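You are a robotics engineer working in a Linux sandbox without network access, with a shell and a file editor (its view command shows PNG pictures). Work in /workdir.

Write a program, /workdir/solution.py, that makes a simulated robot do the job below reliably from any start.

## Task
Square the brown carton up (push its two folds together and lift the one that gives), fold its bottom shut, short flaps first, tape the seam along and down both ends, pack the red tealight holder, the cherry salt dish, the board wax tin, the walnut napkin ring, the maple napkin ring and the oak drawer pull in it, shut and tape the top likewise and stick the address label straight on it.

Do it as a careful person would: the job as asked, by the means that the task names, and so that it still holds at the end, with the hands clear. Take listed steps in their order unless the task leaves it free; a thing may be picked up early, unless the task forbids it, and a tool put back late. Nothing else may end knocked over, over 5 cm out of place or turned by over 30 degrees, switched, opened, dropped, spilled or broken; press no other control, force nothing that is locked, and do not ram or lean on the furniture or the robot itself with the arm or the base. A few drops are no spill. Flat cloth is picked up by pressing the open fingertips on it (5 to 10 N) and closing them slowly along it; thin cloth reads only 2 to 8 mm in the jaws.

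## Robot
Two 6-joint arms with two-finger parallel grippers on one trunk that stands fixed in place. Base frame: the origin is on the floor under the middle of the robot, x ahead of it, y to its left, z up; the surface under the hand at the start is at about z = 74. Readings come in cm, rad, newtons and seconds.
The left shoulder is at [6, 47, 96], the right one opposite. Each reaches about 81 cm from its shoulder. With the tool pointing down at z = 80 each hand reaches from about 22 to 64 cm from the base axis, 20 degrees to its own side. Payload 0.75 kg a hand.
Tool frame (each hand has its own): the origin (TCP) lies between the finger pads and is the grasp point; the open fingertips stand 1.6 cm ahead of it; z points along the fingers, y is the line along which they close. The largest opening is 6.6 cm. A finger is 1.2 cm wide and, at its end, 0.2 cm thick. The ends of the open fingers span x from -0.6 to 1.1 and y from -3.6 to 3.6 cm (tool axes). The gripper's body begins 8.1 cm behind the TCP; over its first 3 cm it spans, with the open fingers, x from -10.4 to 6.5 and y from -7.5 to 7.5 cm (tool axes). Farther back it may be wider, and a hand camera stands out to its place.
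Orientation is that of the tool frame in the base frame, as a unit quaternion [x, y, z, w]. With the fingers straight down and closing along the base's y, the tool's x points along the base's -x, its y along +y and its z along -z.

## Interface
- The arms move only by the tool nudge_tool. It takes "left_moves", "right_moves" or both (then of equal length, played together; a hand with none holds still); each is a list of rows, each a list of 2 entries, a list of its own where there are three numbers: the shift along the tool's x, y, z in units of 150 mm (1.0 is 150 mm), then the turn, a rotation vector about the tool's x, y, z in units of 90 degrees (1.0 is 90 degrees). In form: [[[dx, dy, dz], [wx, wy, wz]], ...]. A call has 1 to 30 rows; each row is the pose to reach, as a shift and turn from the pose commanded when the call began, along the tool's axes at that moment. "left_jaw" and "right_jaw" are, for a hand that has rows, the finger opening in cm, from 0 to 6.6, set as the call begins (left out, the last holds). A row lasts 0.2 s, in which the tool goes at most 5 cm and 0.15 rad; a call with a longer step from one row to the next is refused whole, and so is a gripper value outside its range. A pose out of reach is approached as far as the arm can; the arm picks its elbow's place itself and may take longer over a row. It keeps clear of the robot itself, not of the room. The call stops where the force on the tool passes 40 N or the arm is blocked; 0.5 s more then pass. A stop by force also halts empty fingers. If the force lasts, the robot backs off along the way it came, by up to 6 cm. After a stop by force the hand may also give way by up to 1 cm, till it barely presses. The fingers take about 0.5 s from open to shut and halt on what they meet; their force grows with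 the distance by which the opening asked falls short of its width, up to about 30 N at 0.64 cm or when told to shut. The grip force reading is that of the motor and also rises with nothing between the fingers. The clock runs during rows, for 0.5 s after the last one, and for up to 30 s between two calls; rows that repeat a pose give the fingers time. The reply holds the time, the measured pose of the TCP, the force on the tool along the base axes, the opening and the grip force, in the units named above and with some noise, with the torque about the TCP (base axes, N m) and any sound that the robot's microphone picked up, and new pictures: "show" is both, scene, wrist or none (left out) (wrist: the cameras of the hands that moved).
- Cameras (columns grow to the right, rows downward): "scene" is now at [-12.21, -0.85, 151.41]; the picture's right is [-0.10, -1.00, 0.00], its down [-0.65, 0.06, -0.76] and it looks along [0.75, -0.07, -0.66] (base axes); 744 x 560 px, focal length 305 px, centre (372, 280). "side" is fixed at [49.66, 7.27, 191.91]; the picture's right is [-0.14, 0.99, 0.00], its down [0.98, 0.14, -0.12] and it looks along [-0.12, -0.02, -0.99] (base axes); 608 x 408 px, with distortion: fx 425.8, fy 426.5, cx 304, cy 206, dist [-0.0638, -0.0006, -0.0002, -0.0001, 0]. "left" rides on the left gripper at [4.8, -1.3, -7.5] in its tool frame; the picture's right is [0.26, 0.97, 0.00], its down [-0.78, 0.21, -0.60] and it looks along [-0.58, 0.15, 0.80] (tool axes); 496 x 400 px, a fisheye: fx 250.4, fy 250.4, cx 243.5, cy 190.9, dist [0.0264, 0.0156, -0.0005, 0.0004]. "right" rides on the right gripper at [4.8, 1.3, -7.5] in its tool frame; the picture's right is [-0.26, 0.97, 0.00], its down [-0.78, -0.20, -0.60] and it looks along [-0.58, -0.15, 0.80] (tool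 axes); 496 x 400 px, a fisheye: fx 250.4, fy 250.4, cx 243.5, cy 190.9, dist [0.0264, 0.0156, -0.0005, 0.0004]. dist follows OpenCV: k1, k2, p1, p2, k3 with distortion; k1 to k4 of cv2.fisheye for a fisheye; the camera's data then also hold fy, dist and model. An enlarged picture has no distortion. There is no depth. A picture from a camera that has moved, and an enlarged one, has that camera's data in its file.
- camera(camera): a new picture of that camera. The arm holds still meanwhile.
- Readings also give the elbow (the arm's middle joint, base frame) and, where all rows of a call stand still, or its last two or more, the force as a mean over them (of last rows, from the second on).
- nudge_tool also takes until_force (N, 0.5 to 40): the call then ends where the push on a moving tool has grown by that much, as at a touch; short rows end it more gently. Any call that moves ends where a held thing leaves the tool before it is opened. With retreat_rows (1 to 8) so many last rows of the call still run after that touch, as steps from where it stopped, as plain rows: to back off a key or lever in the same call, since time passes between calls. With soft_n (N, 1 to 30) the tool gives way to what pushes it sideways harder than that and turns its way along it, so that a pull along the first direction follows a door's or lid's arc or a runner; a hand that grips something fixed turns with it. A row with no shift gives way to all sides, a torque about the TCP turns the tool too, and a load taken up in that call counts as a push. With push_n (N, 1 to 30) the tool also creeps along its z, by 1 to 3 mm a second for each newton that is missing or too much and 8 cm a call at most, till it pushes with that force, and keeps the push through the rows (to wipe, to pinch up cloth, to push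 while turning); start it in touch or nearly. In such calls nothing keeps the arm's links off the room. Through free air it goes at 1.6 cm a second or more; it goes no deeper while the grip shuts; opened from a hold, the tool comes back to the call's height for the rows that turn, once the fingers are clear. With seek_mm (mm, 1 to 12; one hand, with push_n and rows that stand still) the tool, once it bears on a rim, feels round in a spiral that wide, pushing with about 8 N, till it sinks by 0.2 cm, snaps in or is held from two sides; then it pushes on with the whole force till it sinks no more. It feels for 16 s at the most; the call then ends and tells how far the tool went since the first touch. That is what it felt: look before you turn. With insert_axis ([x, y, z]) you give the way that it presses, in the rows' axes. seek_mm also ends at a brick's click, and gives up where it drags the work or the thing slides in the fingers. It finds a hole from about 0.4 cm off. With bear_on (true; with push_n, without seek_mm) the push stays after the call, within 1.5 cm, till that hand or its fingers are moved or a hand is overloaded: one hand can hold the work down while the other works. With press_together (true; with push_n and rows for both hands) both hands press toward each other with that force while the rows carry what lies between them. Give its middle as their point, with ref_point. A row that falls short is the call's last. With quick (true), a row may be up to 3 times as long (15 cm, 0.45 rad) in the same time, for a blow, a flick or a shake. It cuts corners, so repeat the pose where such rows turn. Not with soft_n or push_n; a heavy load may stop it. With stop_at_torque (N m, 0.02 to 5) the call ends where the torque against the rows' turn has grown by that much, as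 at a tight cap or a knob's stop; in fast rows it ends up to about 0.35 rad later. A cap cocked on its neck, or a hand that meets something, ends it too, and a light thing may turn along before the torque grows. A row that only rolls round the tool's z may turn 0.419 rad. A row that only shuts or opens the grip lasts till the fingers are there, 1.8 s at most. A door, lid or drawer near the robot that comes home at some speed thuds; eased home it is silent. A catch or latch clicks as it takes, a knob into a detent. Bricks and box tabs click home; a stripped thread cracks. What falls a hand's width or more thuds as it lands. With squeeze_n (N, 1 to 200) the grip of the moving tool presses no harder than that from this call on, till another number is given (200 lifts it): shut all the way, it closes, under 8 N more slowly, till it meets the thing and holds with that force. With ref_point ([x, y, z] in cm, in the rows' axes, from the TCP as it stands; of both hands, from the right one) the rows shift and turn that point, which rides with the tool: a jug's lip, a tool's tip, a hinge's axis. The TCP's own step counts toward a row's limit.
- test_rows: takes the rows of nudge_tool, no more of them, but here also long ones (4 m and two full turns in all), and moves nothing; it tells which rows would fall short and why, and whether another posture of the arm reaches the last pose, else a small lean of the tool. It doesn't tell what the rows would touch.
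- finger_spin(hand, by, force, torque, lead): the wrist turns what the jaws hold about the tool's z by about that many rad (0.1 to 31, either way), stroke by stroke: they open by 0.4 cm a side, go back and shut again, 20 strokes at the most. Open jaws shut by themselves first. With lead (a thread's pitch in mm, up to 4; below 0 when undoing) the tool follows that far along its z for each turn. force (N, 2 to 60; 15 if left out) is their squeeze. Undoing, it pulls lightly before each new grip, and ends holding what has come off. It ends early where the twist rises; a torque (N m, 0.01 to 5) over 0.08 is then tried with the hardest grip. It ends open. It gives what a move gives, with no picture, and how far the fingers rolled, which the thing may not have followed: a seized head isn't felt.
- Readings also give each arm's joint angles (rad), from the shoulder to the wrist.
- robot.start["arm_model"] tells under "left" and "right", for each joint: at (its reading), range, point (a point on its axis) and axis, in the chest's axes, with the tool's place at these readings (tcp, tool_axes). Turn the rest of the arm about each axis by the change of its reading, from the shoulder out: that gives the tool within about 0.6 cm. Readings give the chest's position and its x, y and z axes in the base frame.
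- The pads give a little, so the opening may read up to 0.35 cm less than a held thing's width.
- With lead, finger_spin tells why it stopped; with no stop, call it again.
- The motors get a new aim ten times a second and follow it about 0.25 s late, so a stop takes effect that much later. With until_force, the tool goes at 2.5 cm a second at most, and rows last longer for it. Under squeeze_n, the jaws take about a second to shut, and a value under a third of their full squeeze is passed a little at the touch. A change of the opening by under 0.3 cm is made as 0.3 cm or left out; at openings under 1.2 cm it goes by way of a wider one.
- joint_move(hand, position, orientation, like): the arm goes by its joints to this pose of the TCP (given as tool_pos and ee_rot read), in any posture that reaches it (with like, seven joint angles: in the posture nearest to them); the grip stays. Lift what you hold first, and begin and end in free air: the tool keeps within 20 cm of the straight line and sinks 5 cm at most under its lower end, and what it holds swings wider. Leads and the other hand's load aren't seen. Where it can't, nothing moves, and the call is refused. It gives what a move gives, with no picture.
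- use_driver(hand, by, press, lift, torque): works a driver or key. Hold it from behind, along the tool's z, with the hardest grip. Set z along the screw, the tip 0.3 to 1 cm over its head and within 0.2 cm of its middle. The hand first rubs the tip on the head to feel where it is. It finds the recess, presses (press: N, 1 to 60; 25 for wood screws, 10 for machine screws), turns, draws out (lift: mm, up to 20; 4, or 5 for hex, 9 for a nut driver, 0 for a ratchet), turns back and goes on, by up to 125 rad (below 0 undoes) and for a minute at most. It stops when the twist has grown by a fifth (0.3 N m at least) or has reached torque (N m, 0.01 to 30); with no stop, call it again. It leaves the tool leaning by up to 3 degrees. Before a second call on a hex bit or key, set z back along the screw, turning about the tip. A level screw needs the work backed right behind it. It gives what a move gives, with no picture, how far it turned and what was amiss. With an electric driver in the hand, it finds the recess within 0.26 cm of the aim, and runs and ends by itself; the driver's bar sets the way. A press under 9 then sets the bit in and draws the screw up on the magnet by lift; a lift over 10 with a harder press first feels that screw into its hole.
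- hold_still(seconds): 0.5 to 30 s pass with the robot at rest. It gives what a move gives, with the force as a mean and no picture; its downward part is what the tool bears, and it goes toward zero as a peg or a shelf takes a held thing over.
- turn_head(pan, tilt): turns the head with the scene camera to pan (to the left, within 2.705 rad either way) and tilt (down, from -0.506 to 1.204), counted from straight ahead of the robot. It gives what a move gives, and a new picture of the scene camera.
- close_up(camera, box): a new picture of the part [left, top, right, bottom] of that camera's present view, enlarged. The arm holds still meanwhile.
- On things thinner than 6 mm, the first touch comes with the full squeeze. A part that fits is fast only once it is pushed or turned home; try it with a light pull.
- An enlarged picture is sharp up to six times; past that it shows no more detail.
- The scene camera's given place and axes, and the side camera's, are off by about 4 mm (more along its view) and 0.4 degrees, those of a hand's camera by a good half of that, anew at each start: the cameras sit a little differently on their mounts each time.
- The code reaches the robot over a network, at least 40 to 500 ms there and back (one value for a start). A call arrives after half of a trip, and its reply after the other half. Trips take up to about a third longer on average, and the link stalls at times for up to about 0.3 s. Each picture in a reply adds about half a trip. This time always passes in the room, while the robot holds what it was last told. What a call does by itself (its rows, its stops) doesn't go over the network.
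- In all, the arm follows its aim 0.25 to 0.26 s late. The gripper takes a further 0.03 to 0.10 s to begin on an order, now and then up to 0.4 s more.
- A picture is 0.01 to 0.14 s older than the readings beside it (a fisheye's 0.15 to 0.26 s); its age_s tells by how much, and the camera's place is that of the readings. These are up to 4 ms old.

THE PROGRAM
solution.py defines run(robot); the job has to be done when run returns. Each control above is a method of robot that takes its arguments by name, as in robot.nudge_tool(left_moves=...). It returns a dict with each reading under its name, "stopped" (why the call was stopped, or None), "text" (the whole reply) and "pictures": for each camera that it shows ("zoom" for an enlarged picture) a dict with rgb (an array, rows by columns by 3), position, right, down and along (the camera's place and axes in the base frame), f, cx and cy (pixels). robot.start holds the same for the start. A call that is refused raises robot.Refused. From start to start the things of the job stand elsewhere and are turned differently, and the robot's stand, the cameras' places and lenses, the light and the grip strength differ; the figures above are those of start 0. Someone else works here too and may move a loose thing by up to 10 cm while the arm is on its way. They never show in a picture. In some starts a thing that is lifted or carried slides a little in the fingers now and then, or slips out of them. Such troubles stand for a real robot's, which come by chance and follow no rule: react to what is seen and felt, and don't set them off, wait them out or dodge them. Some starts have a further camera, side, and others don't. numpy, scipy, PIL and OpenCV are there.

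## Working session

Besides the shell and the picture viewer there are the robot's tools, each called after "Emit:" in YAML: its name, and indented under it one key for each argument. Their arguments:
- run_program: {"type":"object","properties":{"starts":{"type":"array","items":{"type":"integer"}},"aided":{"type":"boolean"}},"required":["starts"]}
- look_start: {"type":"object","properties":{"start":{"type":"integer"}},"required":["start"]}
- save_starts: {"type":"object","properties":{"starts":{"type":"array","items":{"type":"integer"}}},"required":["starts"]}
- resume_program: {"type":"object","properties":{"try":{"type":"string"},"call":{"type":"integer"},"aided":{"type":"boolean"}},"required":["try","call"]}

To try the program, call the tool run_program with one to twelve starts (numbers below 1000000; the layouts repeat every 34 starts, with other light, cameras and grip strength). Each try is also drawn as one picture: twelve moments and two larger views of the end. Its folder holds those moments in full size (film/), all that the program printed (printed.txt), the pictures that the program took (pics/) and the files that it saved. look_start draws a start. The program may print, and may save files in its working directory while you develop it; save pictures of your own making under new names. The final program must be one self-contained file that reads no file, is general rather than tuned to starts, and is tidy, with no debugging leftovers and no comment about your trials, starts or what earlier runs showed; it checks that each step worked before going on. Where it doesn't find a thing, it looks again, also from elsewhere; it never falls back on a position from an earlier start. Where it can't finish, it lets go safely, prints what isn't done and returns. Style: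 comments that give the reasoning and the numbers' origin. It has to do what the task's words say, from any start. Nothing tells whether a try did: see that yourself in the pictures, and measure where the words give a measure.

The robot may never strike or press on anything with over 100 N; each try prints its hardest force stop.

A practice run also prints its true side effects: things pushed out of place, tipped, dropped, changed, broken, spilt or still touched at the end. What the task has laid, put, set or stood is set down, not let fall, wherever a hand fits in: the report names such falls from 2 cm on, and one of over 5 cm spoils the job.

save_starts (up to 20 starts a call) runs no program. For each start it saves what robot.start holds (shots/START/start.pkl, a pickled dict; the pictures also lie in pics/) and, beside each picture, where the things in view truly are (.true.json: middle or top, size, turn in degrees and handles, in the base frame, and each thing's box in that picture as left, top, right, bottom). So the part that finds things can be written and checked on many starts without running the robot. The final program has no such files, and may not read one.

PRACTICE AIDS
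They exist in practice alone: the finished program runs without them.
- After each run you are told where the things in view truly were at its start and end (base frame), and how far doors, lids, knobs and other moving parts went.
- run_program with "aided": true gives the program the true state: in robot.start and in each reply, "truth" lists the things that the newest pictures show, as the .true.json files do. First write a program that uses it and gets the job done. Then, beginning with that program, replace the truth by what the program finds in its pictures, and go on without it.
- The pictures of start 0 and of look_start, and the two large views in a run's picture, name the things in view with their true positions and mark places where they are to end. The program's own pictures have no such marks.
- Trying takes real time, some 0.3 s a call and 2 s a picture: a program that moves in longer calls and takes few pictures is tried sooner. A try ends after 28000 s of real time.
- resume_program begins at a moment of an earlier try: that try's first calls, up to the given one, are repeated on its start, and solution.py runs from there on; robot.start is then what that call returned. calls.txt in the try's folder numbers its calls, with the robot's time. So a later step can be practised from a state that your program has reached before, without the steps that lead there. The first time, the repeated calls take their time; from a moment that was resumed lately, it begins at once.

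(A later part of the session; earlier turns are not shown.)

```bash
cd /workdir/dev/p; cat i_pack.py k_job.py f_turn.py g_fold.py
```

```text
# ---------------------------------------------------------------------------------------------
# Packing
# ---------------------------------------------------------------------------------------------

class Packing(Step):
    # For each ware: its place along and across the carton, and how far the fingers point toward
    # the far end there. The short flaps have to swing down between the wares and the end walls,
    # so a ware stands either within 5.5 cm of the middle or against a wall; the tin is low enough.
    SLOTS = [(-1, 2.9, 12), (1.5, -2.9, 16), (-7, 2.9, -20),
             (8.56, 2.9, 27), (8.56, -2.9, 27), (-8.7, -2.9, -27)]
    GRIP = 1.9  # height over a ware's foot at which the pads take it
    ROLL = 18   # the hand leans away from the nearer long wall, or its rail would meet that

    def __init__(self, bench):
        super().__init__(bench)
        self.waiting = list(bench.goods)

    @staticmethod
    def gripping(point, e, along, lean, roll=0):
        """Fingers that close across e. At an end wall, the hand's block is on the other side."""
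        R = turn(e, roll) @ turn(left_of(e), -lean) @ frame_zx(-Z, e if along > 3 else -e)
        return point - 0.7 * R[:, 2], R

    def grasp(self, ware, slot):
        """The hand's pose at a ware: with room for it on its way down and up, and little to turn.

        If it has to lean otherwise than at the slot, the ware will be set down tilted by that much.
        """
        bench, (along, _, lean) = self.bench, slot
        without = [bench.board, ware] + [thing for thing in bench.goods if thing not in self.waiting]
        options = []
        for yaw, more in itertools.product(np.arange(0, 360, ware.period or 10), (0, -9, 9, 18)):
            if abs(lean) + more > 32:  # the block would come too near the table
                continue
            yaw += ware.place[2]
            pose = self.gripping(ware.at(self.GRIP * Z), heading(yaw), along, lean + more * np.sign(lean))
            way = [pose] + [self.left.within_reach(raised(pose, by)) for by in (4, 8, 13, 18)]
            hand = swept(way, 6.6)
            room = min(bench.room(hand, without), self.carton.distance(hand).min(), 1.2)
            merit = 2 * room + min(self.left.ease(*way), 10) / 2 - 0.06 * abs(more)
            options.append((merit - 0.003 * abs(wrap(yaw - self.carton.yaw)), pose))
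        return max(options, key=lambda option: option[0])[1]

    def pick(self, ware, slot):
        """The pose in which the hand has got hold of the ware, or None."""
        body, left = self.body, self.left
        self.fly(left, raised(self.grasp(ware, slot), 15), left_jaw=6.6)
        seen = ware.place
        self.bench.spot_ware(ware)
        pose = self.grasp(ware, slot)
        if np.abs(ware.place - seen)[:2].max() > 1:
            return None
        self.fly(left, raised(pose, 15))
        body.go(left, [raised(pose, 8), raised(pose, 3.7)], step=2.5)
        # A last look, by the hand's camera: someone may have moved the ware just now.
        edges = Edges(self.bench.hand_view(left, ware.points(), 3))
        fit = ware.traced(edges, ware.place, ((8, 0.4), (3, 0.2), (1, 0.1)))[1]
        log(f'  last look {ware.name} {fit:.2f}')
        if fit > 0.3:
            body.go(left, pose, step=1)
            body.jaws(left, 0, rows=6, squeeze_n=20)
            log_hand(self, ware.name, left)
            if self.holds(ware):
                return pose
            body.jaws(left, 6.6)
        body.go(left, raised(pose, 15), step=2)
        return None

    def holds(self, ware):
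        """The pads give, so the opening reads up to 0.35 cm less than the ware's width."""
        return abs(self.body.opening(self.left) + 0.2 - np.ptp(ware.solid[:, 0])) < 0.5

    def put(self, slot):
        body, left, carton = self.body, self.left, self.carton
        along, across, lean = slot
        width, middle = body.opening(left), level(carton.centre) + TABLE * Z
        # The ware comes down on its lower rim, onto the short flaps or the long ones between them.
        height = CARD * (2 if abs(along) > 1 else 1.5) + self.GRIP + 0.45 * width * np.sin(rad(self.ROLL)) + 0.1
        pose = self.gripping(middle + along * carton.e + across * carton.n + height * Z, carton.e,
                             along, lean, self.ROLL * np.sign(across))
        short = pose[0] - np.sign(along) * (abs(along) > 8) * carton.e, pose[1]  # 1 cm off the end wall
        above = self.gripping(middle + 0.6 * along * carton.e + 0.5 * across * carton.n + 22 * Z,
                              carton.e, along, lean / 2, -8)
        self.fly(left, above)
        body.go(left, [raised(short, 9), raised(short, 2)], step=2)
        body.go(left, [raised(short, 0.5), raised(pose, 0.3), pose], step=0.7)
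        log_hand(self, 'in', left)
        body.jaws(left, min(6.6, width + 0.8))
        return [raised(pose, 2), raised(short, 4), raised(short, 9), above]

    def pack(self, ware, slot):
        body, left = self.body, self.left
        pose = next(filter(None, (self.pick(ware, slot) for _ in range(6))), None)
        if pose is None:
            raise Trouble(f"the {ware.name} couldn't be picked up")
        try:
            body.go(left, raised(pose, 18.5), step=3)
            way_out = self.put(slot)
        except Halted:
            self.put_back(ware, pose)
            raise
        self.waiting.remove(ware)
        body.go(left, way_out, step=2)
        log_goods(self)

    def put_back(self, ware, pose):
        """After a stop the ware goes back to where it stood, unless it has slipped out."""
        body, left = self.body, self.left
        p, R = left.aim[:2]
        if self.holds(ware):
            with suppress(Halted):
                body.go(left, (vec(*p[:2], pose[0][2] + 18.5), R), step=1.5)
                self.fly(left, raised(pose, 18.5))
                body.go(left, [raised(pose, 3), raised(pose, 0.3)], step=1.5)
            body.jaws(left, 6.6)
        elif np.all(np.abs(self.carton.axes[:2] @ (p - self.carton.centre)) < (LENGTH / 2, WIDTH / 2)):
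            self.waiting.remove(ware)  # it fell into the carton
        else:
            ware.place = vec(*p[:2], 0)

    def run(self):
        for ware, slot in zip(self.bench.goods, self.SLOTS):
            if ware in self.waiting:
                self.pack(ware, slot)
        self.bench.retire(self.left)
        self.bench.see_carton(shape=[4, 5, 6, 7], arm=self.left)


def steps(bench):
    turning, folding, taping = Turning(bench), Folding(bench), Taping(bench)

    def seal():
        folding.shut()
        taping.run()

    return [('square', Squaring(bench).run), ('stand', turning.stand_on_top_flaps), ('tape1', seal),
            ('over', turning.turn_over), ('spread', folding.spread_long_flaps),
            ('pack', Packing(bench).run), ('tape2', seal), ('home', taping.slide_home), ('label', Labelling(bench).run)]


# ---------------------------------------------------------------------------------------------
# Turning the carton: first onto its top flaps, later over onto its taped bottom
# ---------------------------------------------------------------------------------------------

ON_FLAPS, UPRIGHT = HEIGHT / 2 + FLAP, HEIGHT / 2 + CARD / 2  # heights of the tube's middle


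def flanks(middle, yaw, roll, tilt=0, gap=0, force=0, load=NONE):
    """Both hands against the long walls, tilted (alike, or each its own way) about their two tips.

    At roll 0 the tips are side by side, and the tilt raises the wrist.
    """
    e = heading(yaw)
    n = left_of(e)
    return [tip_at(middle + side * n * (WIDTH / 2 + CARD + gap),
                   turn(n, -roll) @ turn(e, side * angle) @ frame_zx(-side * n, -Z),
                   side * force * n + load) for side, angle in zip((1, -1), np.broadcast_to(tilt, 2))]


class Turning(Step):
    SQUEEZE = 10  # lifts the carton by friction and doesn't dent it
    # Where the upright carton is held: so high and with the hands so tilted that they stay over the
    # deck and the neighbours, and still flat enough for the tips to grip. Sliding takes less grip.
    HIGH_UP, TILT, SLIDING_TILT = 9.2, 12, 26

    def free_place(self, best_y, along=None, tilt=0, pull=0.15, drift=0):
        """Where the carton can stand: x, y, yaw. With along, the hands hold it that far from its middle.

        With the gun at an end wall, the right shoulder is close to stalling. It bears least, and
        the same at both ends, near x = 36 with the seam at about -30 degrees. The pull says how
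        much that counts, and the drift by how much the carton will turn before it is taped.
        """
        bench = self.bench
        spots = np.array(list(itertools.product(np.arange(35.5, 42), np.arange(-7.0, 7), [0])))
        points = rectangle(-11.4, 11.4, -8.4, 8.4, 0.5).mean(axis=1)[::2]
        if along is not None:
            points = np.concatenate([points] + [
                swept(flanks(vec(along, 0, self.HIGH_UP), 0, 0, tilt, gap), 4.5) for gap in (0, 2)])
        best_yaw = -30 - 0.5 * (spots[:, 0] - 36) + 0.6 * spots[:, 1] - drift
        options = []
        for yaw in range(-38, -11, 2):
            room = np.minimum(bench.room(placed(points, 0, 0, yaw) + spots[:, None]),
                              spots[:, 0] - bench.front - 6)
            off = np.hypot(spots[:, 0] - 36, spots[:, 1] - best_y) + np.abs(yaw - best_yaw) / 2
            options += [(m, r, x, y, yaw) for m, r, (x, y, _) in zip(np.minimum(room, 1.5) - pull * off, room, spots)]
        for _, room, x, y, yaw in sorted(options, reverse=True):
            beyond = flanks(vec(x, y, TABLE + self.HIGH_UP) + (along or 0) * heading(yaw), yaw, 0, tilt)
            if along is None or all(arm.postures(*pose[:2]) for arm, pose in zip(self.body.arms, beyond)):
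                log('free place', x, y, yaw, f'room {room:.1f}')
                return [x, y, yaw]
        raise Trouble('there is no place for the carton')

    def stand_on_top_flaps(self):
        """The left hand takes the lying carton by its uppermost bottom flap and hangs it upright."""
        body, left, lying = self.body, self.left, self.carton
        # Folding its flaps will turn the light carton to the left by a few degrees.
        standing = Carton(self.free_place(-2, drift=3) + [lying.corner] + [0] * 8, ON_FLAPS)
        along = HEIGHT / 2 + 5.2  # from the wall's middle to the grip, 3 cm in from the flap's edge
        grip = lying.panels()[2].mean(axis=0) - along * lying.n
        hang = standing.panels()[2].mean(axis=0) + along * Z
        # The hand comes from the left, where its arm is, and tilted, to keep its rail off the deck.
        flat = frame_zy(turn(Z, -30) @ lying.n, Z)
        R = turn(lying.e, -12) @ flat
        hung = (np.column_stack([standing.e, -Z, standing.n]) @
                np.column_stack([lying.e, lying.n, Z]).T @ flat)
        back = grip - 7 * R[:, 2]
        self.fly(left, (back + 14 * Z, R), left_jaw=5)
        body.go(left, [(back + 2 * Z, R), (back, R), (grip + 0.2 * Z, R)], step=2)
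        body.jaws(left, 0, rows=5, squeeze_n=200)
        log_hand(self, 'gripped', left)
        if body.opening(left) < 0.15:
            body.jaws(left, 5)
            raise Trouble('the fingers missed the flap')
        left.load = [(-1.0 * Z, vec(0, 0, 9))]
        body.go(left, (grip + 14 * Z, R), step=1.5)
        body.go(left, [(hang + 7 * Z, hung), (hang + 2 * Z, hung)], step=2, twist=0.1)
        left.load = []
        body.go(left, (hang - 0.2 * Z, hung, 1.5 * Z), step=0.6)
        log_hand(self, 'down', left)
        body.jaws(left, 4)
        clear = hang - 6 * hung[:, 2]
        body.go(left, [(clear, hung), (clear + 3 * Z + 10 * standing.n, hung)], step=2)
        self.bench.retire(left)
        self.bench.carton = standing
        self.bench.see_carton(shape=[3])

    def quarter_turn(self, grip, yaw, tilt, extent, goal, goal_yaw, goal_tilt):
        """Takes the carton between both hands, rolls it toward the robot and sets it down.

        The extent is how far the carton reaches from the grip: back, ahead and down. It stays
        just clear of the table all the way.
        """
        back, ahead, down = extent
        self.hands([flanks(grip, yaw, -90, tilt, gap) for gap in (2, 0)], step=1.2)
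        self.hands([flanks(grip, yaw, -90, tilt, force=self.SQUEEZE)], hold=1)
        log_hand(self, 'squeezed', self.left, self.right)
        poses = []
        for share in np.linspace(0, 1, 10):
            roll = rad(90 * share)
            middle = level(grip + (goal - grip) * share) + (TABLE + 2 + back * np.sin(roll) + down * np.cos(roll)) * Z
            poses.append(flanks(middle, yaw + (goal_yaw - yaw) * share, 90 * share - 90,
                                tilt * (1 - share) + goal_tilt * share ** 2, force=self.SQUEEZE))
        self.hands(poses, step=1.5, twist=0.09)
        self.hands([flanks(goal - 0.2 * Z, goal_yaw, 0, goal_tilt, force=self.SQUEEZE, load=Z)], step=0.6)
        log_hand(self, 'set down', self.left, self.right)
        self.hands([flanks(goal, goal_yaw, 0, goal_tilt, gap) for gap in (0, 2)], step=1)

    def turn_over(self):
        """Two quarter turns, with a rest on the end wall between them: the wrists can't roll more."""
        carton = self.carton
        height, along = self.HIGH_UP, -2.5  # on its end, the carton is held well over its neighbours
        x, y, yaw = self.free_place(0, along, self.TILT, pull=0.02)
        half = LENGTH / 2 + CARD
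        grip = carton.top - 4 * Z - along * carton.e
        for tilt in (vec(angle, 0) for angle in (0, -4, -8, -12)):  # brings the left wrist nearer
            above = flanks(grip + 9 * Z, carton.yaw, -90, tilt, 4)
            if self.left.ease(above[0], flanks(grip, carton.yaw, -90, tilt, 2)[0]) > 5:
                break
        self.fly(self.right, (above[1][0] - 12 * carton.n + 4 * Z, above[1][1]), bend=-1)
        self.reach(above, left_jaw=4.5, right_jaw=4.5)
        rest_yaw = -15
        rest = vec(max(x - 3, self.bench.front + 6), (y + carton.centre[1]) / 2, TABLE + half - along)
        self.quarter_turn(grip, carton.yaw, tilt, (half - along, half + along, grip[2] - TABLE), rest, rest_yaw, 0)
        grip = rest + (height - 4) * heading(rest_yaw)
        self.hands([flanks(rest + 2.5 * Z, rest_yaw, 0, gap=2), flanks(grip + 2.5 * Z, rest_yaw, -90, gap=2)],
                   twist=0.14)
        goal = vec(x, y, TABLE + height) + along * heading(yaw)
        self.quarter_turn(grip, rest_yaw, 0, (height, 0, half - along), goal, yaw, self.TILT)
        self.bench.carton = Carton([x, y, yaw, 180 - carton.corner] + [0] * 4 + [90] * 4, UPRIGHT)
        self.slide(self.free_place(0, 4, self.SLIDING_TILT))  # farther right, the left hand couldn't pack it
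        self.bench.see_carton(shape=[4, 5, 6, 7], reach=3)

    def slide(self, place):
        """With the hands beside the upright carton: takes it beyond its middle and moves it a little."""
        def holding(carton, up=0, **how):
            grip = level(carton.centre) + 4 * carton.e + (TABLE + self.HIGH_UP + up) * Z
            return flanks(grip, carton.yaw, 0, self.SLIDING_TILT, **how)

        here, there = self.carton, self.carton.changed([0, 1, 2], place)
        self.hands([holding(here, gap=2), holding(here)], step=1.2)
        self.hands([holding(here, force=self.SQUEEZE)], hold=1)
        self.hands([holding(there, force=self.SQUEEZE)], step=0.7, twist=0.03)
        self.hands([holding(there), holding(there, gap=2)], step=1)
        self.hands([holding(there, 18, gap=5)], step=2.5)
        self.bench.retire()
        self.bench.carton = there


# ---------------------------------------------------------------------------------------------
# Folding the flaps at the carton's upper end
# ---------------------------------------------------------------------------------------------

def on_flap(angle, radius, force=0):
    """A fingertip on the outer face of a flap: (inward, up) from the crease, and the flap's push."""
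    along = vec(np.sin(rad(angle)), np.cos(rad(angle)))
    out = vec(-along[1], along[0])
    return radius * along + CARD * out, force * out


def in_air(inward, up):
    return vec(inward, up), vec(0, 0)


class Folding(Step):
    """Opposite flaps are always pushed at once, since the carton is too light to stay put."""

    def at_short_flaps(self, spot, push, leans):
        """Left hand at the near flap, right hand at the far one, each leaning outward.

        They also lean to their own sides, from tips on the other side of the seam, so that their
        bodies pass between the long flaps.
        """
        carton, poses = self.carton, []
        for side, lean in zip((-1, 1), leans):
            out, aside = side * carton.e, side * carton.n
            point = (carton.top + (LENGTH / 2 + CARD / 2 - spot[0]) * out + 2.5 * aside
                     + (spot[1] - 0.6) * Z)
            poses.append(tip_at(point, frame_zx(leaning((-aside, 15), (out, lean)), -aside),
                                push[1] * Z - push[0] * out))
        return poses

    def at_long_flaps(self, spot, push, lean):
        """Each hand at the long flap on its side, leaning outward, with its block outside."""
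        carton, poses = self.carton, []
        for out, block_side in ((carton.n, carton.n), (-carton.n, 0.6 * carton.e - carton.n)):
            point = carton.top + (WIDTH / 2 + CARD / 2 - spot[0]) * out + (spot[1] - 0.2) * Z
            poses.append(tip_at(point, frame_zx(leaning((out, lean)), -block_side),
                                push[1] * Z - push[0] * out))
        return poses

    def aside(self, poses, by, up):
        return [(pose[0] + side * by * self.carton.n + up * Z, pose[1]) for pose, side in zip(poses, (1, -1))]

    def spread_long_flaps(self):
        """Bends the long flaps out and down, which makes room for the hand that packs."""
        self.reach(self.at_long_flaps(*in_air(-2, 16), 15), left_jaw=0, right_jaw=0)
        self.hands([self.at_long_flaps(*in_air(2.5, up), 12) for up in (10.5, 6.3)], step=2)
        self.hands([self.at_long_flaps(*in_air(*spot), 10)
                    for spot in ((-2, 6.3), (-5, 4.5), (-6.5, 2), (-6.5, 0.3))], step=1)
        self.body.wait(3)
        self.hands([self.at_long_flaps(*in_air(*spot), 12) for spot in ((-5, 4), (-3, 9), (-6, 15))], step=2)
        self.bench.retire()
        self.bench.carton = self.carton.changed([4, 6], -45)
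        self.bench.see_carton(shape=[4, 5, 6, 7])

    def fold_short_flaps(self):
        """A crease springs back by up to 60 degrees, so the flaps go well into the carton."""
        start = in_air(-2.8 + min(0, 6.3 * np.sin(rad(self.carton.flaps[SHORT].min()))), 6.3)
        poses = self.at_short_flaps(*start, (15, -8))
        self.reach(self.aside(poses, 16, 7), left_jaw=0, right_jaw=0)
        self.hands([self.aside(poses, 4, 2.5), poses], step=2.5)
        for angle, radius, force, leans in ((-3, 6.3, 0, (15, -8)), (10, 6.3, 8, (15, -3)),
                                            (35, 6.3, 7, (16, 5)), (65, 6.2, 7, (18, 12)),
                                            (90, 5.6, 7, (18, 14)), (115, 5, 6, (10, 9)),
                                            (138, 4.6, 6, (3, 3)), (149, 4.4, 7, (0, 0))):
            self.hands([self.at_short_flaps(*on_flap(angle, radius, force), leans)], step=1)
            log_flaps(self, f'short {angle}')
        self.body.wait(4)
        self.hands([self.at_short_flaps(*in_air(*spot), leans) for spot, leans in (
            ((3.5, -1), (5, 3)), ((3, 5), (10, 3)), ((3, 9.5), (15, -8)))], step=1.5)
        self.hands([self.aside([arm.aim for arm in self.body.arms], by, up) for by, up in ((5, 2.5), (13, 6))])
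        log_flaps(self, 'short free')

    def short_flaps_down(self):
        self.bench.carton = self.carton.changed([5, 7], 88)
        edges = self.bench.see_carton()
        for flap in SHORT:
            down, up = (max(self.carton.flap_fit(edges, flap, angle) for angle in angles)
                        for angles in (range(76, 125, 4), range(-20, 60, 4)))
            log(f'  flap {flap} down {down:.2f} up {up:.2f}')
            if up > down + 0.1:
                self.bench.carton = self.carton.changed(4 + flap, 0)
        return self.carton.flaps[SHORT].min() > 0

    def fold_long_flaps(self):
        first = min(self.carton.flaps[LONG].min(), 0)
        outside = on_flap(first, 6.5)[0] + vec(-3.2, 0)
        self.reach(self.at_long_flaps(*in_air(outside[0] - 1, 16), 32))
        self.hands([self.at_long_flaps(*in_air(*outside), 32)], step=2.5)

        def push(*stages, **options):
            self.hands([self.at_long_flaps(*on_flap(angle, 6.4, force), 32) for angle, force in stages],
                       step=1, **options)
            log_flaps(self, f'long {stages[-1]}')

        push((first, 0), (first + 12, 4), (max(first + 30, 0), 7))
        # At 25 degrees they meet the edges of short flaps that aren't quite level, and have to
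        # wedge them down. The hands stay 1 cm farther apart than aimed, or 3 if that hasn't worked.
        for force in (8, 13, 18, 23):
            push((35, force), hold=2)
            if (self.body.lag(self.left) - self.body.lag(self.right)) @ self.carton.n < 1.8:
                break
        else:
            push((first, 0))
            raise Trouble('the long flaps jam on the short ones')
        push((60, 8), (80, 8), (91, 10))
        self.body.wait(6)
        self.hands([self.at_long_flaps(*in_air(*spot), 30) for spot in ((4.5, 4), (2, 8), (-4, 13))], step=2)
        self.bench.carton = self.carton.changed([4, 6], 52)

    def hold_shut(self):
        """The open left hand comes down astride the seam before the long flaps have sprung back far."""
        carton, body = self.carton, self.body
        R = frame_zy(-Z + 0.15 * carton.e, carton.n)
        spot = carton.top - 4 * carton.e
        self.bench.retire(self.right)
        self.fly(self.left, tip_at(spot + 9 * Z, R), left_jaw=6.6)
        log_flaps(self, 'above')
        body.go(self.left, [tip_at(spot + 4.5 * Z, R), tip_at(spot + 0.5 * Z, R, 6 * Z), tip_at(spot, R, 15 * Z)],
                step=1)
        log_flaps(self, 'held'); log_hand(self, 'held', self.left)
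        self.bench.carton = carton.changed([3, 4, 5, 6, 7], 90)
        self.bench.see_carton()

    def shut(self):
        if self.carton.flaps[LONG].max() < 25:  # else an earlier attempt has got beyond this
            self.fold_short_flaps()
            if not self.short_flaps_down():
                raise Trouble('a short flap has stayed up')
        self.fold_long_flaps()
        self.hold_shut()
```

```bash
cd /workdir/dev/p; cat h_tape.py dev.py
```

```text
# ---------------------------------------------------------------------------------------------
# Taping
# ---------------------------------------------------------------------------------------------

def gun_axes(pitch, e):
    """The gun's own x, y and z when it stands over a line along e, its head down by the pitch."""
    x = e * np.cos(rad(pitch)) - Z * np.sin(rad(pitch))
    y = e * np.sin(rad(pitch)) + Z * np.cos(rad(pitch))
    return np.column_stack([x, y, np.cross(x, y)])


class Taping(Step):
    # In the gun's frame (see make_gun): the roller's middle, the grip close behind the head, where
    # the weight twists it least, and the middle of the gun's 0.42 kg.
    ROLLER, GRIP, WEIGHT = vec(10.6, -6, 2.9), vec(-9.1, -2.6, 2.3), vec(-1.9, -1, 2.4)
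    # Tool axes in the gun's frame. Slanted toward the head, the fingers let the wrist follow all
    # pitches. Upright, they keep the hand off the deck wherever the gun lies.
    HELD, SLIDING = frame_zy(leaning((-X, 30)), -Y), DOWN
    GIVE = 0.095  # N m that the pads take for each degree that the gun twists between them
    HULL = np.concatenate([lathed((5.3, 0.5), (5.3, 5.3)), lathed((1.22, 0.3), (1.22, 5.4)) + level(ROLLER),
                           block((-7, -5.4, 0), (0.6, 2, 0)), block((10, -6.6, 0), (10.9, -5.4, 0))])
    # What the scene camera sees of the standing gun: the roll, the roller and the tape between them.
    MARKS = np.concatenate([circle(5.3 * Z, 5.4, -140, 140, 24), circle(5.3 * Z, 3.75, count=24),
                            circle(0.5 * Z, 5.4, -130, -50, 8), circle(vec(10.6, -6, 5.4), 1.22, count=12),
                            line((4.8, 2.5, 5.3), (9.5, -6.6, 5.3), 1)[3:],
                            line((11.6, -6.7, 0.5), (11.6, -6.7, 5.3), 1)])

    def __init__(self, bench):
        super().__init__(bench)
        self.held = self.HELD  # the tool's axes in the frame of an upright gun
        self.aside = 0.0  # by how much the roller is aimed left of the seam, to end up on it
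        self.home = None  # where the gun lay when the hand first took it

    def holding(self, roller, axes, force=NONE):
        """The hand's pose for a place of the roller, the gun's axes and a push on the roller.

        Pushed, the gun turns between the pads about the fingers' length, so the hand turns back
        by as much; else the roller would bear on one end only.
        """
        R = axes @ self.held
        lever = R @ self.right.push_at
        twist = np.cross(lever, force) @ axes[:, 2] / 100 / self.GIVE
        return roller - lever, turn(R[:, 2], -twist / (R[:, 2] @ axes[:, 2])) @ R, force

    def at_handle(self, place, held):
        return placed(self.GRIP, *place), about_z(rad(place[2])) @ held

    def way_up(self, place):
        """Lifted flat, the gun would swing in the jaws; so its head stays down till it stands."""
        lying, roller = about_z(rad(place[2])), level(placed(self.ROLLER, *place))
        swing = spin_of(gun_axes(65, lying[:, 0]) @ lying.T)
        way = [self.at_handle(place, self.HELD)]
        for share in np.linspace(0.1, 1, 10):
            axes = spin(swing * share) @ lying
            height = np.interp(share, [0, 0.2, 0.5, 1], [0, 0.6, 0.8, 8]) - ((self.HULL - self.ROLLER) @ axes[2]).min()
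            way.append((roller + (TABLE + height) * Z + axes @ (self.GRIP - self.ROLLER), axes @ self.HELD))
        return way

    def lifting_place(self):
        """The nearest place at which the hand clears the deck and the wrist can stand the gun up."""
        bench, gun = self.bench, self.bench.gun

        def room(place):
            points = gun.points(place)[::4]
            return min(bench.room(points, without=[gun]), self.carton.distance(points).min())

        changes = sorted(itertools.product(range(-12, 13), range(-8, 13, 2), range(-24, 25, 8)),
                         key=lambda change: np.hypot(*change[:2]) + abs(change[2]) / 5)
        tight = min(room(gun.place) - 0.2, 1)
        for change in np.array(changes):
            way = self.way_up(gun.place + change)
            way = [raised(way[0], by) for by in (14, 10, 6, 3)] + way
            spare = change.any()  # for the error of the slide
            # With the standing gun over 62 cm from its axis, the shoulder stalls.
            if (np.linalg.norm(level(gun.at(self.ROLLER, gun.place + change) - self.right.shoulder)) < 62 - spare and
                    self.right.ease(*way) > 4 + 2 * spare and
                    bench.room(swept(way, 5), without=[gun]) > 0.6 * spare and
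                    all(room(gun.place + change * share) > tight for share in (0.33, 0.67, 1))):
                log('  gun', gun.place.round(1), change)
                return gun.place + change
        raise Trouble('there is no room to stand the tape gun up')

    def grip_gun(self, held):
        body, right, gun = self.body, self.right, self.bench.gun
        seen = None
        while seen is None or np.abs(gun.place - seen)[:2].max() > 1.5:
            seen = gun.place
            self.fly(right, raised(self.at_handle(seen, held), 14), right_jaw=5)
            self.bench.spot(gun)
        pose = self.at_handle(gun.place, held)
        self.fly(right, raised(pose, 14), right_jaw=5)
        body.go(right, [raised(pose, 8), raised(pose, 4.5), pose], step=1.5)
        body.jaws(right, 0, rows=6, squeeze_n=200)
        log_hand(self, 'gun gripped', right)
        if not self.holds_gun():
            self.let_gun_go()
            raise Trouble("the fingers missed the gun's handle")
        if self.home is None:
            self.home = gun.place

    def holds_gun(self):
        return 1.5 < self.body.opening(self.right) < 3.2  # the handle is 2.2 cm wide in the pads

    def let_gun_go(self):
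        self.right.load, self.right.push_at = [], TIP
        self.body.jaws(self.right, 5)
        self.rise(14, self.right)

    def slide_gun(self, goal, slack=0.5):
        """Slides the gun over the table to a place, unless it lies within slack cm of it."""
        gun = self.bench.gun
        if np.abs(gun.points(goal) - gun.points()).max() < slack:
            return
        self.grip_gun(self.SLIDING)
        change = np.r_[(goal - gun.place)[:2], wrap(goal[2] - gun.place[2])]
        try:
            way = [self.at_handle(gun.place + change * share, self.SLIDING) for share in np.linspace(0, 1, 6)]
            rubbing = -2 * unit(way[-1][0] - way[0][0])
            self.body.go(self.right, [pose + (rubbing,) for pose in way[1:]] + way[-1:], step=0.8, twist=0.04)
            gun.place = goal
        finally:
            self.let_gun_go()
        log_hand(self, f'gun slid {goal.round(1)} {Dev.seen["red tape gun"]["centre"]}', self.right)

    def take_gun(self):
        self.grip_gun(self.HELD)
        self.held, self.aside = self.HELD, 0.0
        self.right.load = [(-0.42 * 9.81 * Z, self.HELD.T @ (self.WEIGHT - self.GRIP))]
        self.right.push_at = self.HELD.T @ (self.ROLLER - self.GRIP)
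        self.body.go(self.right, self.way_up(self.bench.gun.place), step=1.5, twist=0.07)
        log_gun(self, 'stands')

    def lay_gun_down(self):
        """From wherever it is: off the carton, over to its place and down the way it came."""
        body, right, gun = self.body, self.right, self.bench.gun
        way = self.way_up(gun.place)
        p, R = right.aim[:2]
        roller = p + R @ right.push_at
        if self.carton.distance(roller) < 8:  # toward the shoulder too, in case that has stalled
            body.shift(right, (self.carton.top[2] + 7 - roller[2]) * Z - 8 * self.carton.n, step=1.5)
            self.away()
        if roller[2] > TABLE + 6:
            body.go(right, raised(way[-1], 6), step=2, twist=0.07)
        else:
            way = way[:1 + np.argmin([np.linalg.norm(pose[0] - p) for pose in way])]
        body.go(right, way[::-1], step=1.5, twist=0.07)

    def return_gun(self):
        right = self.right
        if not right.load:
            return
        for _ in range(3):
            if not self.holds_gun():
                self.bench.gun.place[:2] = right.aim[0][:2]
                self.let_gun_go()
                raise Trouble('the tape gun has slipped out of the fingers')
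            with suppress(Halted):
                self.lay_gun_down()
                break
        else:
            with suppress(Halted):  # it is never let go in the air
                self.body.shift(right, (TABLE - right.aim[0][2]) * Z, step=1, until_force=12)
        self.let_gun_go()

    def measure_gun(self):
        """The gun's weight tilts it in the jaws, by up to 12 degrees or 4 cm at the roller."""
        p, R = self.body.pose(self.right)
        axes = R @ self.HELD.T

        def strokes(slip):  # a rotation vector in degrees, and a shift along the handle
            return p + slip[3] * axes[:, 0] + (self.MARKS - self.GRIP) @ (axes @ spin(rad(slip[:3]))).T

        def merit(slip, blur=4):  # flat pads leave it little room to turn about its other axes
            return edges.agreement(strokes(slip), blur).mean() - (0.005, 0, 0.01, 0.02) @ slip ** 2

        edges = self.bench.edges(strokes(np.zeros(4)), 5)
        slip = max((vec(0, tilt, twist, 0) for tilt in range(-8, 17) for twist in (-2, 0, 2)), key=merit)
        for blur, share in ((4, 1), (1, 0.3)):
            slip, fit = climb(lambda trial: merit(trial, blur), slip, share * vec(1, 1, 1, 0.3), 3)
        log('  gun in hand', slip.round(1), f'{fit:.2f}')
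        if fit < 0.3:
            raise Trouble("the tape gun doesn't sit right in the fingers")
        tilt = rad(slip[1]) * Y
        self.right.push_at = self.HELD.T @ (spin(tilt) @ (self.ROLLER - self.GRIP) + slip[3] * X)
        # Set quite upright, it would swing back by two thirds of the tilt at the first push.
        self.held = spin(tilt / 3).T @ self.HELD

    def roll(self, *spots, step=0.7, twist=0.05):
        """Takes the roller through spots: along the seam, up from the top, pitch, push along, push up.

        Tape sticks to the seam only within about 1.5 cm of it, so each call corrects the next.
        """
        carton = self.carton
        self.body.heard = []
        # A push on an end wall shifts the roller to the right, by about 0.12 cm for each N.
        self.body.go(self.right, [
            self.holding(carton.top + along * carton.e + up * Z + (self.aside + 0.12 * abs(push)) * carton.n,
                         gun_axes(pitch, carton.e), push * carton.e + push_up * Z)
            for along, up, pitch, push, push_up in spots], step=step, twist=twist)
        off = (self.body.pose(self.right)[0] - self.right.aim[0]) @ carton.n + self.aside
        p, R = self.body.pose(self.right)
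        off += (R - self.right.aim[1]) @ self.right.push_at @ carton.n
        self.aside = np.clip(self.aside - 0.6 * off, -1.2, 1.2)
        log_gun(self, str(spots[-1]))
        if spots[-1][:2] in Dev.shots: log_side(self, str(spots[-1]))

    def hold_aside(self):
        """The left hand leaves the seam to the gun and presses near the long wall instead."""
        carton, body = self.carton, self.body
        p, R, _ = self.left.aim
        body.go(self.left, [(p + 1.5 * Z, R), (p + 5 * Z - carton.e + 2 * carton.n, R),
                            (p + 6 * Z + 10 * carton.n, R)], step=2)
        R = frame_zx(leaning((carton.n, 38)), -carton.n)
        spot = carton.top + 6.5 * carton.n
        self.fly(self.left, tip_at(spot + 5 * Z + 2.5 * carton.n, R), left_jaw=0)
        body.go(self.left, [tip_at(spot + 1.5 * Z, R), tip_at(spot + 0.2 * Z, R, 18 * Z)], step=1)

    def lay_strip(self):
        """Up the far wall, along the seam and down the near wall, with the roller lifted at the edges."""
        carton, body = self.carton, self.body
        wall, top = LENGTH / 2 + CARD + 1.25, 1.35  # the roller's middle when it touches them
        body.go(self.right, [self.holding(carton.top + along * carton.e + aside * carton.n + 4 * Z,
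                                          gun_axes(pitch, carton.e))
                             for along, aside, pitch in ((16, -16, 75), (17, -4, 87))], step=2.5, twist=0.06)
        self.measure_gun()
        self.roll((17, 3, 88, 0, 0), (wall + 1.5, -5, 94, 0, 0), step=2)
        self.roll((wall, -5, 105, 0, 0))
        self.roll((wall, -5, 105, 5.5, 0))
        self.roll((wall, -3, 105, 5.5, 0))
        self.roll((wall, -0.8, 105, 5.5, 0))
        self.roll((wall, -0.8, 102, 0, 0), (wall + 0.5, 0.8, 98, 0, 0), (wall - 0.5, 2.6, 95, 0, 0), (8.3, 2.6, 90, 0, 0))
        self.roll((8.3, top, 90, 0, 8))
        self.roll((6.5, top, 88, 0, 8))
        self.hold_aside()
        self.roll((1.5, top, 83, 0, 8))
        self.roll((-4, top, 77, 0, 8))
        self.roll((-9.4, top, 72, 0, 8))
        self.roll((-9.4, top, 72, 0, 0), (-9.7, 2.6, 70, 0, 0), (-14, 2.3, 58, 0, 0))
        self.roll((-14, -1.8, 48, 0, 0), (-wall, -1.8, 48, 0, 0))
        self.roll((-wall, -1.8, 48, -5.5, 0))
        self.roll((-wall, -5.5, 48, -5.5, 0), step=0.4)
        # Drawn 10 cm away from where it last stuck, the tape parts at the blade.
        self.roll((-wall, -5.4, 48, 0, 0), (-wall - 2, -4, 55, 0, 0))
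        self.roll((-16, 0, 65, 0, 0), (-16, 7, 75, 0, 0), step=2, twist=0.08)
        self.away()

    def away(self):
        carton = self.carton
        self.body.go(self.right, self.holding(carton.top - 12 * carton.e - 20 * carton.n + 8 * Z,
                                              gun_axes(70, carton.e)), step=2)
        log_gun(self, 'away')

    def redness(self, view, points):
        """How much redder the band at each of some points is than the card on both sides of it."""
        def band(first, last):
            across = points[:, None] + np.linspace(first, last, 7)[:, None] * self.carton.n
            return sample(view.tints(), view.project(across))[..., 0].mean(axis=1)

        return band(-1.5, 1.5) - np.maximum(band(3.3, 4.5), band(-4.5, -3.3))

    def inspect(self):
        """Looks for the tape on the seam and on both ends; only a hand's camera sees the far one."""
        self.bench.retire(self.right)
        scene = self.bench.see_carton().view
        carton = self.carton
        e, n = carton.e, carton.n
        end, down = (LENGTH / 2 + CARD) * e, vec(1.3, 3.2, 5)[:, None] * Z
        pose = carton.top + end + 5.6 * e - 3 * n + 3 * Z, frame_zx(0.4 * n - 0.9 * Z, e)
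        beside = pose[0] - 10 * n + 4 * Z, pose[1]
        self.fly(self.right, beside, right_jaw=6.6)
        self.body.go(self.right, pose, hold=1)
        behind = self.bench.hand_view(self.right, carton.top + end - 3 * Z, 6)
        self.body.go(self.right, beside)
        self.bench.retire(self.right)
        # The tape is redder than card by 0.13 or more on the shaded walls, by 0.05 or more on top.
        parts = {'the far end': self.redness(behind, carton.top + end - down) - 0.07,
                 'the seam': self.redness(scene, carton.top + np.linspace(-10.4, 10.4, 12)[:, None] * e) - 0.025,
                 'the near end': self.redness(scene, carton.top - end - down) - 0.07}
        log('  tape', *[(100 * v).round().astype(int) for v in parts.values()])
        log_view(self, 'far leg', behind); log_view(self, 'taped', scene)
        parts['the far end'] = parts['the far end'][:2]; parts['the near end'] = parts['the near end'][:2]
        bare = [part for part, spare in parts.items() if spare.min() < 0]
        if bare:
            raise Trouble('tape is missing on ' + ' and '.join(bare))

    def run(self):
        """Tapes the flaps that the left hand holds shut."""
        self.bench.spot(self.bench.gun)
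        try:
            self.slide_gun(self.lifting_place())
            self.take_gun()
            self.lay_strip()
            self.rise(3, self.left)
            self.body.shift(self.left, 11 * Z + 6 * self.carton.n)
            self.bench.retire(self.left)
        finally:
            self.return_gun()
        self.inspect()

    def slide_home(self):
        self.bench.spot(self.bench.gun)
        self.slide_gun(self.home, 2)
        self.bench.retire(self.right)


# ================================ development only ================================
import pickle, glob, time, os
from PIL import Image
np.set_printoptions(precision=2, suppress=True, linewidth=200)
def log(*a):
    with open('log.txt', 'a') as f: print(*a, file=f)
class Dev:
    shots = [(12.6, -0.8), (-4, 1.35), (-12.6, -5.5), (-12.6, -1.8)]; n = 0; seen = {}; truth = {}; body = None
_call = Body.call
def call(self, control, **k):
    Dev.body = self
    r = _call(self, control, **k); Dev.n += 1
    if r.get('truth'): Dev.truth = {t['name']: t for t in r['truth']}; Dev.seen.update(Dev.truth)
    if r.get('stopped'): log(f'  [{Dev.n}] stopped:', r['stopped'][:160])
    for l in r['text'].splitlines():
        if 'out of reach' in l: log(f'  [{Dev.n}]', l[:200])
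    if r.get('pictures'):
        with open('pics.pkl', 'ab') as f:
            pickle.dump(dict(n=Dev.n, reading={k: v for k, v in self.reading.items() if k not in ('pictures', 'text', 'truth', 'arm_model')}, truth=dict(Dev.seen), now=list(Dev.truth)), f)
    return r
Body.call = call
def st(tag='', hands='lr', tr=None):
    b = Dev.body; f = lambda v: ','.join(f'{x:.1f}' for x in v); o = f'[{Dev.n}] {tag}'
    for arm in b.arms:
        if arm.name[0] in hands: o += f' | {arm.name[0]} tip={f(b.tip(arm))} e={f(b.lag(arm))} F={",".join("%.0f" % x for x in b.reading[arm.name + "_force"])} w={b.opening(arm)}'
    log(o + (' | ' + trs(tr) if tr else ''))
def trs(keys='all'):
    o = []
    for n, t in Dev.truth.items():
        if n == 'brown carton': o.insert(0, f'C {t["centre"]} yaw {t["yaw"]:.0f} tilt {t["tilt"]}')
        elif 'now' in t: o.append(''.join(w[0] for w in n[13:].replace(" flap", "").replace("bottom", "B").replace("top", "T").split()) + f'={t["now"]:.0f}')
    return ' '.join(sorted(x for x in o if keys == 'all' or x[0] == 'C' or x[:2] in keys.split()))
def save(job, tag):
    st0 = job.body.start; job.body.start = {k: v for k, v in st0.items() if k != 'arm_model'}
    rb = job.body.robot; rd = job.body.reading; job.body.robot = None; job.body.reading = {k: v for k, v in rd.items() if k not in ('pictures', 'arm_model')}
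    def flat(o, memo={}): return o
    import copyreg, io
    class P(pickle.Pickler):
        def reducer_override(s, o):
            if type(o).__name__ in CLASSES and not isinstance(o, type): return (eval, (f"__import__('types').SimpleNamespace(cls_='{type(o).__name__}')",), o.__dict__)
            return NotImplemented
    with open(f'ck_{tag}.pkl', 'wb') as f: P(f).dump((job, Dev.n, Dev.seen))
    job.body.robot = rb; job.body.reading = rd; log(f'== {tag} at call {Dev.n}')
CLASSES = ('Body', 'Arm', 'Bench', 'Carton', 'Thing', 'FingerShot', 'View')
def revive(o, memo):
    if id(o) in memo: return memo[id(o)]
    if hasattr(o, 'cls_'):
        n = memo[id(o)] = object.__new__(globals()[o.cls_]); n.__dict__.update({k: revive(v, memo) for k, v in o.__dict__.items() if k != 'cls_'}); return n
    if type(o) in (list, tuple): return type(o)(revive(v, memo) for v in o)
    if type(o) is dict: return {k: revive(v, memo) for k, v in o.items()}
    return o
def restore(robot, run, tag):
    """run: glob of run folders; the checkpoint whose truth is nearest to robot.start's is taken"""
    now = {t['name']: t for t in robot.start.get('truth') or []}; best = []
    for f in sorted(glob.glob(f'/workdir/runs/{run}*/ck_{tag}.pkl')):
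        raw, n, seen = pickle.load(open(f, 'rb')); rd = raw.body.reading
        d = sum(np.abs(np.subtract(t['centre'], seen[k]['centre'])).sum() for k, t in now.items() if k in seen and 'centre' in t)
        d += sum(np.abs(np.subtract(rd[k], robot.start[k])).sum() for k in ('left_tool_pos', 'right_tool_pos') if k in robot.start)
        best.append((round(d, 1), -len(best), f, raw, n, seen))
    d, _, f, raw, Dev.n, Dev.seen = min(best, key=lambda b: b[:2]); log('restored', f, d)
    Dev.start = int(f.split('start')[-1].split('/')[0].split('_')[0])
    job = revive(raw, {}); job.body.robot = robot; Dev.body = job.body
    return job
_plan = Body.plan
def plan(self, ways, *a):
    rows = _plan(self, ways, *a); Dev.rows = [{arm.name: r[arm] for arm in r} for r in rows]; return rows
Body.plan = plan
_move = Body.move
def move(self, *a, **k):
    try: _move(self, *a, **k)
    finally:
        with open('moves.pkl', 'ab') as f:
            pickle.dump(dict(n=Dev.n, rows=getattr(Dev, 'rows', None), hold=k.get('hold', 0), tag=getattr(Dev, 'tag', ''), zero={a.name: a.errors for a in self.arms}, load={a.name: a.load for a in self.arms},
                             reading={k: v for k, v in self.reading.items() if k not in ('pictures', 'text', 'truth', 'arm_model')}), f)
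Body.move = move
def ctruth():
    t = Dev.seen['brown carton']; return vec(*t['centre'][:2], t['yaw'])
def log_seen(c):
    t = Dev.seen.get('brown carton', {}); log(f'  [{Dev.n}] seen', c.state[:4].round(1), c.state[4:8].round(), f'fit {c.fit:.2f}', trs())
def log_fold(job, tag):
    l, r = job.corners(); t = Dev.seen['brown carton']
    log(f'  [{Dev.n}] {tag}: h {l[2]-74:.2f},{r[2]-74:.2f} span {np.linalg.norm(r-l):.2f}', f"lw {Dev.seen['brown carton left wall']['now']:.0f}/{t['tilt']:.0f} yaw {t['yaw']:.0f}")

def cpose():
    """true carton: tube middle, e, n (standing only)"""
    c = Dev.seen['brown carton']; a = rad(c['yaw']); u = vec(np.cos(a), np.sin(a), 0); e = u if u[0] > 0 else -u
    b = Dev.truth.get('brown carton back wall')
    if b is not None and 'brown carton' in Dev.truth: m = (vec(*c['centre']) + vec(*b['centre'])) / 2
    else: m = vec(*c['centre']) + 8.17 * left_of(u) * (1 if c['centre'][2] > 83 else -1)
    return m, e, left_of(e)
def cstr():
    m, e, n = cpose(); return f'C {m[0]:.1f},{m[1]:.1f},{m[2]-74:.1f} y{azimuth(e):.0f} t{Dev.seen["brown carton"]["tilt"]:.0f} w{Dev.seen["brown carton left wall"]["now"]:.0f}'
def fstr(end=None):
    if end is None: end = 'bottom' if Dev.seen['brown carton']['centre'][2] > 83 else 'top'
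    return end[0] + ' ' + ' '.join(f'{w[0]}{Dev.truth.get(f"brown carton {w} {end} flap", {}).get("now", np.nan):.0f}' for w in ('left', 'right', 'front', 'back'))
def f1(v): return ','.join(f'{x:.1f}' for x in v)
def log_hand(step, tag, *arms):
    b = step.body
    log(f'  [{Dev.n}] {tag}:', *[f'{a.name[0]} lag {f1(b.lag(a))} w {b.opening(a)} |' for a in arms], cstr())
def log_flaps(step, tag):
    b = step.body; log(f'  [{Dev.n}] {tag}:', fstr(), '| lag', *[f1(b.lag(a)) for a in b.arms], cstr())
def log_gun(step, tag):
    b = step.body; g = Dev.seen['red tape gun']; C = vec(*g['centre']); H = vec(*g['handles'][0]); u = unit(C - H)
    p, R = b.pose(b.right); w = unit(np.cross(u, R[:, 1])); a = turn(w, 10.25) @ u; r = C + 14 * a + 5.1 * np.cross(w, a)
    m, e, n = cpose(); top = m + 5.2 * Z; d = r - top; v = p + R @ b.right.push_at - top
    log(f'  [{Dev.n}] {tag}: roller {d@e:.1f},{d@n:.1f},{d[2]:.1f} rigid {v@e:.1f},{v@n:.1f},{v[2]:.1f} p{deg(np.arctan2(-a[2], a@e)):.0f} lean {deg(np.arcsin(a@n)):.0f} lag {f1(b.lag(b.right))} w {b.opening(b.right)}', ','.join(b.heard), fstr()[-7:], cstr()[:-7])
def log_goods(step):
    m, e, n = cpose()
    log('    ', *[f"{k.split()[-2][:4]}({d@e:.1f},{d@n:.1f},{t['foot_top_z'][0]-74:.1f})t{t['tilt']:.0f}" for w in step.bench.goods for k in [w.name] if k in Dev.seen for t in [Dev.seen[k]] for d in [vec(*t['centre']) - m] if np.linalg.norm(d) < 13], cstr())
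def log_label(step, tag):
    t = Dev.seen['address label']; m, e, n = cpose(); d = vec(*t['centre']) - m - 5.2 * Z; b = step.body
    log(f'  [{Dev.n}] {tag}: label {d@e:.1f},{d@n:.1f},{d[2]:.1f} yaw {wrap(t["yaw"]-azimuth(e)-90,180):.0f} tilt {t["tilt"]} lag {f1(b.lag(b.right))} w {b.opening(b.right)}', cstr())
def log_seen(c):
    log(f'  [{Dev.n}] seen', f1(c.state[:4]), c.state[4:8].round().astype(int), f'fit {c.fit:.2f} |', cstr(), fstr())
def drive(robot, first=None, last=None, run='*', tries=3):
    """runs the steps from `first` (restored from the checkpoint before it) to `last`"""
    import traceback
    try:
        if first is None:
            bench = Bench(Body(robot)); Dev.body = bench.body
            bench.anchor(); bench.face_table(); bench.calibrate(); bench.survey()
            d = dict(front=float(bench.front), back=float(bench.back), **{t.name: [round(float(v), 2) for v in t.place] for t in [bench.gun, bench.board, bench.label] + bench.goods})
            open('places.txt', 'w').write(repr(d)); save(bench, 'seen'); todo = steps(bench)
        else:
            names = ['seen'] + [n for n, _ in steps(Bench(Body.__new__(Body).blank()))]
            i = names.index(first); bench = restore(robot, run, names[i - 1]); todo = steps(bench)[i - 1:]
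        if last == 'seen': return bench
        for name, f in todo:
            Dev.tag = name
            for attempt in range(tries):
                try:
                    if attempt: bench.regain()
                    f(); break
                except Trouble as t:
                    log('RETRY', f'[{Dev.n}]', t, [f.name for f in traceback.extract_tb(t.__traceback__)][1:6]); st('x'); log(cstr(), fstr())
                    if attempt == tries - 1: raise
            save(bench, name)
            if name == last: break
        return bench
    except Trouble as t:
        log('TROUBLE', f'[{Dev.n}]', t, [f.name for f in traceback.extract_tb(t.__traceback__)][1:5]); st('x'); log(cstr(), fstr())
    except Exception: log(traceback.format_exc())
def blank(self): self.arms = (None, None); return self
Body.blank = blank

def log_shot(step, tag, arm, points, margin):
    log_view(step, tag, step.bench.view(points, margin) if arm is None else step.bench.hand_view(arm, points, margin))
def log_view(step, tag, v):
    with open('views.pkl', 'ab') as f:
        pickle.dump(dict(n=Dev.n, tag=tag, step=Dev.tag, rgb=v.rgb.astype(np.uint8), position=v.position, right=v.axes[0], down=v.axes[1], along=v.axes[2], f=v.f, cx=v.centre[0], cy=v.centre[1], truth=dict(Dev.seen),
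                         carton=(step.carton.state, step.carton.height), places={t.name: t.place for t in step.bench.goods + [step.bench.gun, step.bench.label]}, poses=[step.body.pose(a) for a in step.body.arms]), f)
def log_side(step, tag):
    b = step.body; p, R = b.pose(b.right); pt = p + R @ b.right.push_at
    if 'side' in b.start['pictures']:
        w = View(b.start['pictures']['side']); log_view(step, 'side ' + tag, View(step.bench.close_up('side', w.size, w.project(pt[None]), 10 * w.scale(pt))))
    log_shot(step, 'scene ' + tag, None, pt + 3 * Z, 10)
def _safe(f):
    def g(*a, **k):
        try: return f(*a, **k)
        except Exception as x: log('  logfail', f.__name__, repr(x)); return ''
    return g
for _n in [n for n in globals() if n.startswith('log_') or n in ('cstr', 'fstr', 'st')]: globals()[_n] = _safe(globals()[_n])
```

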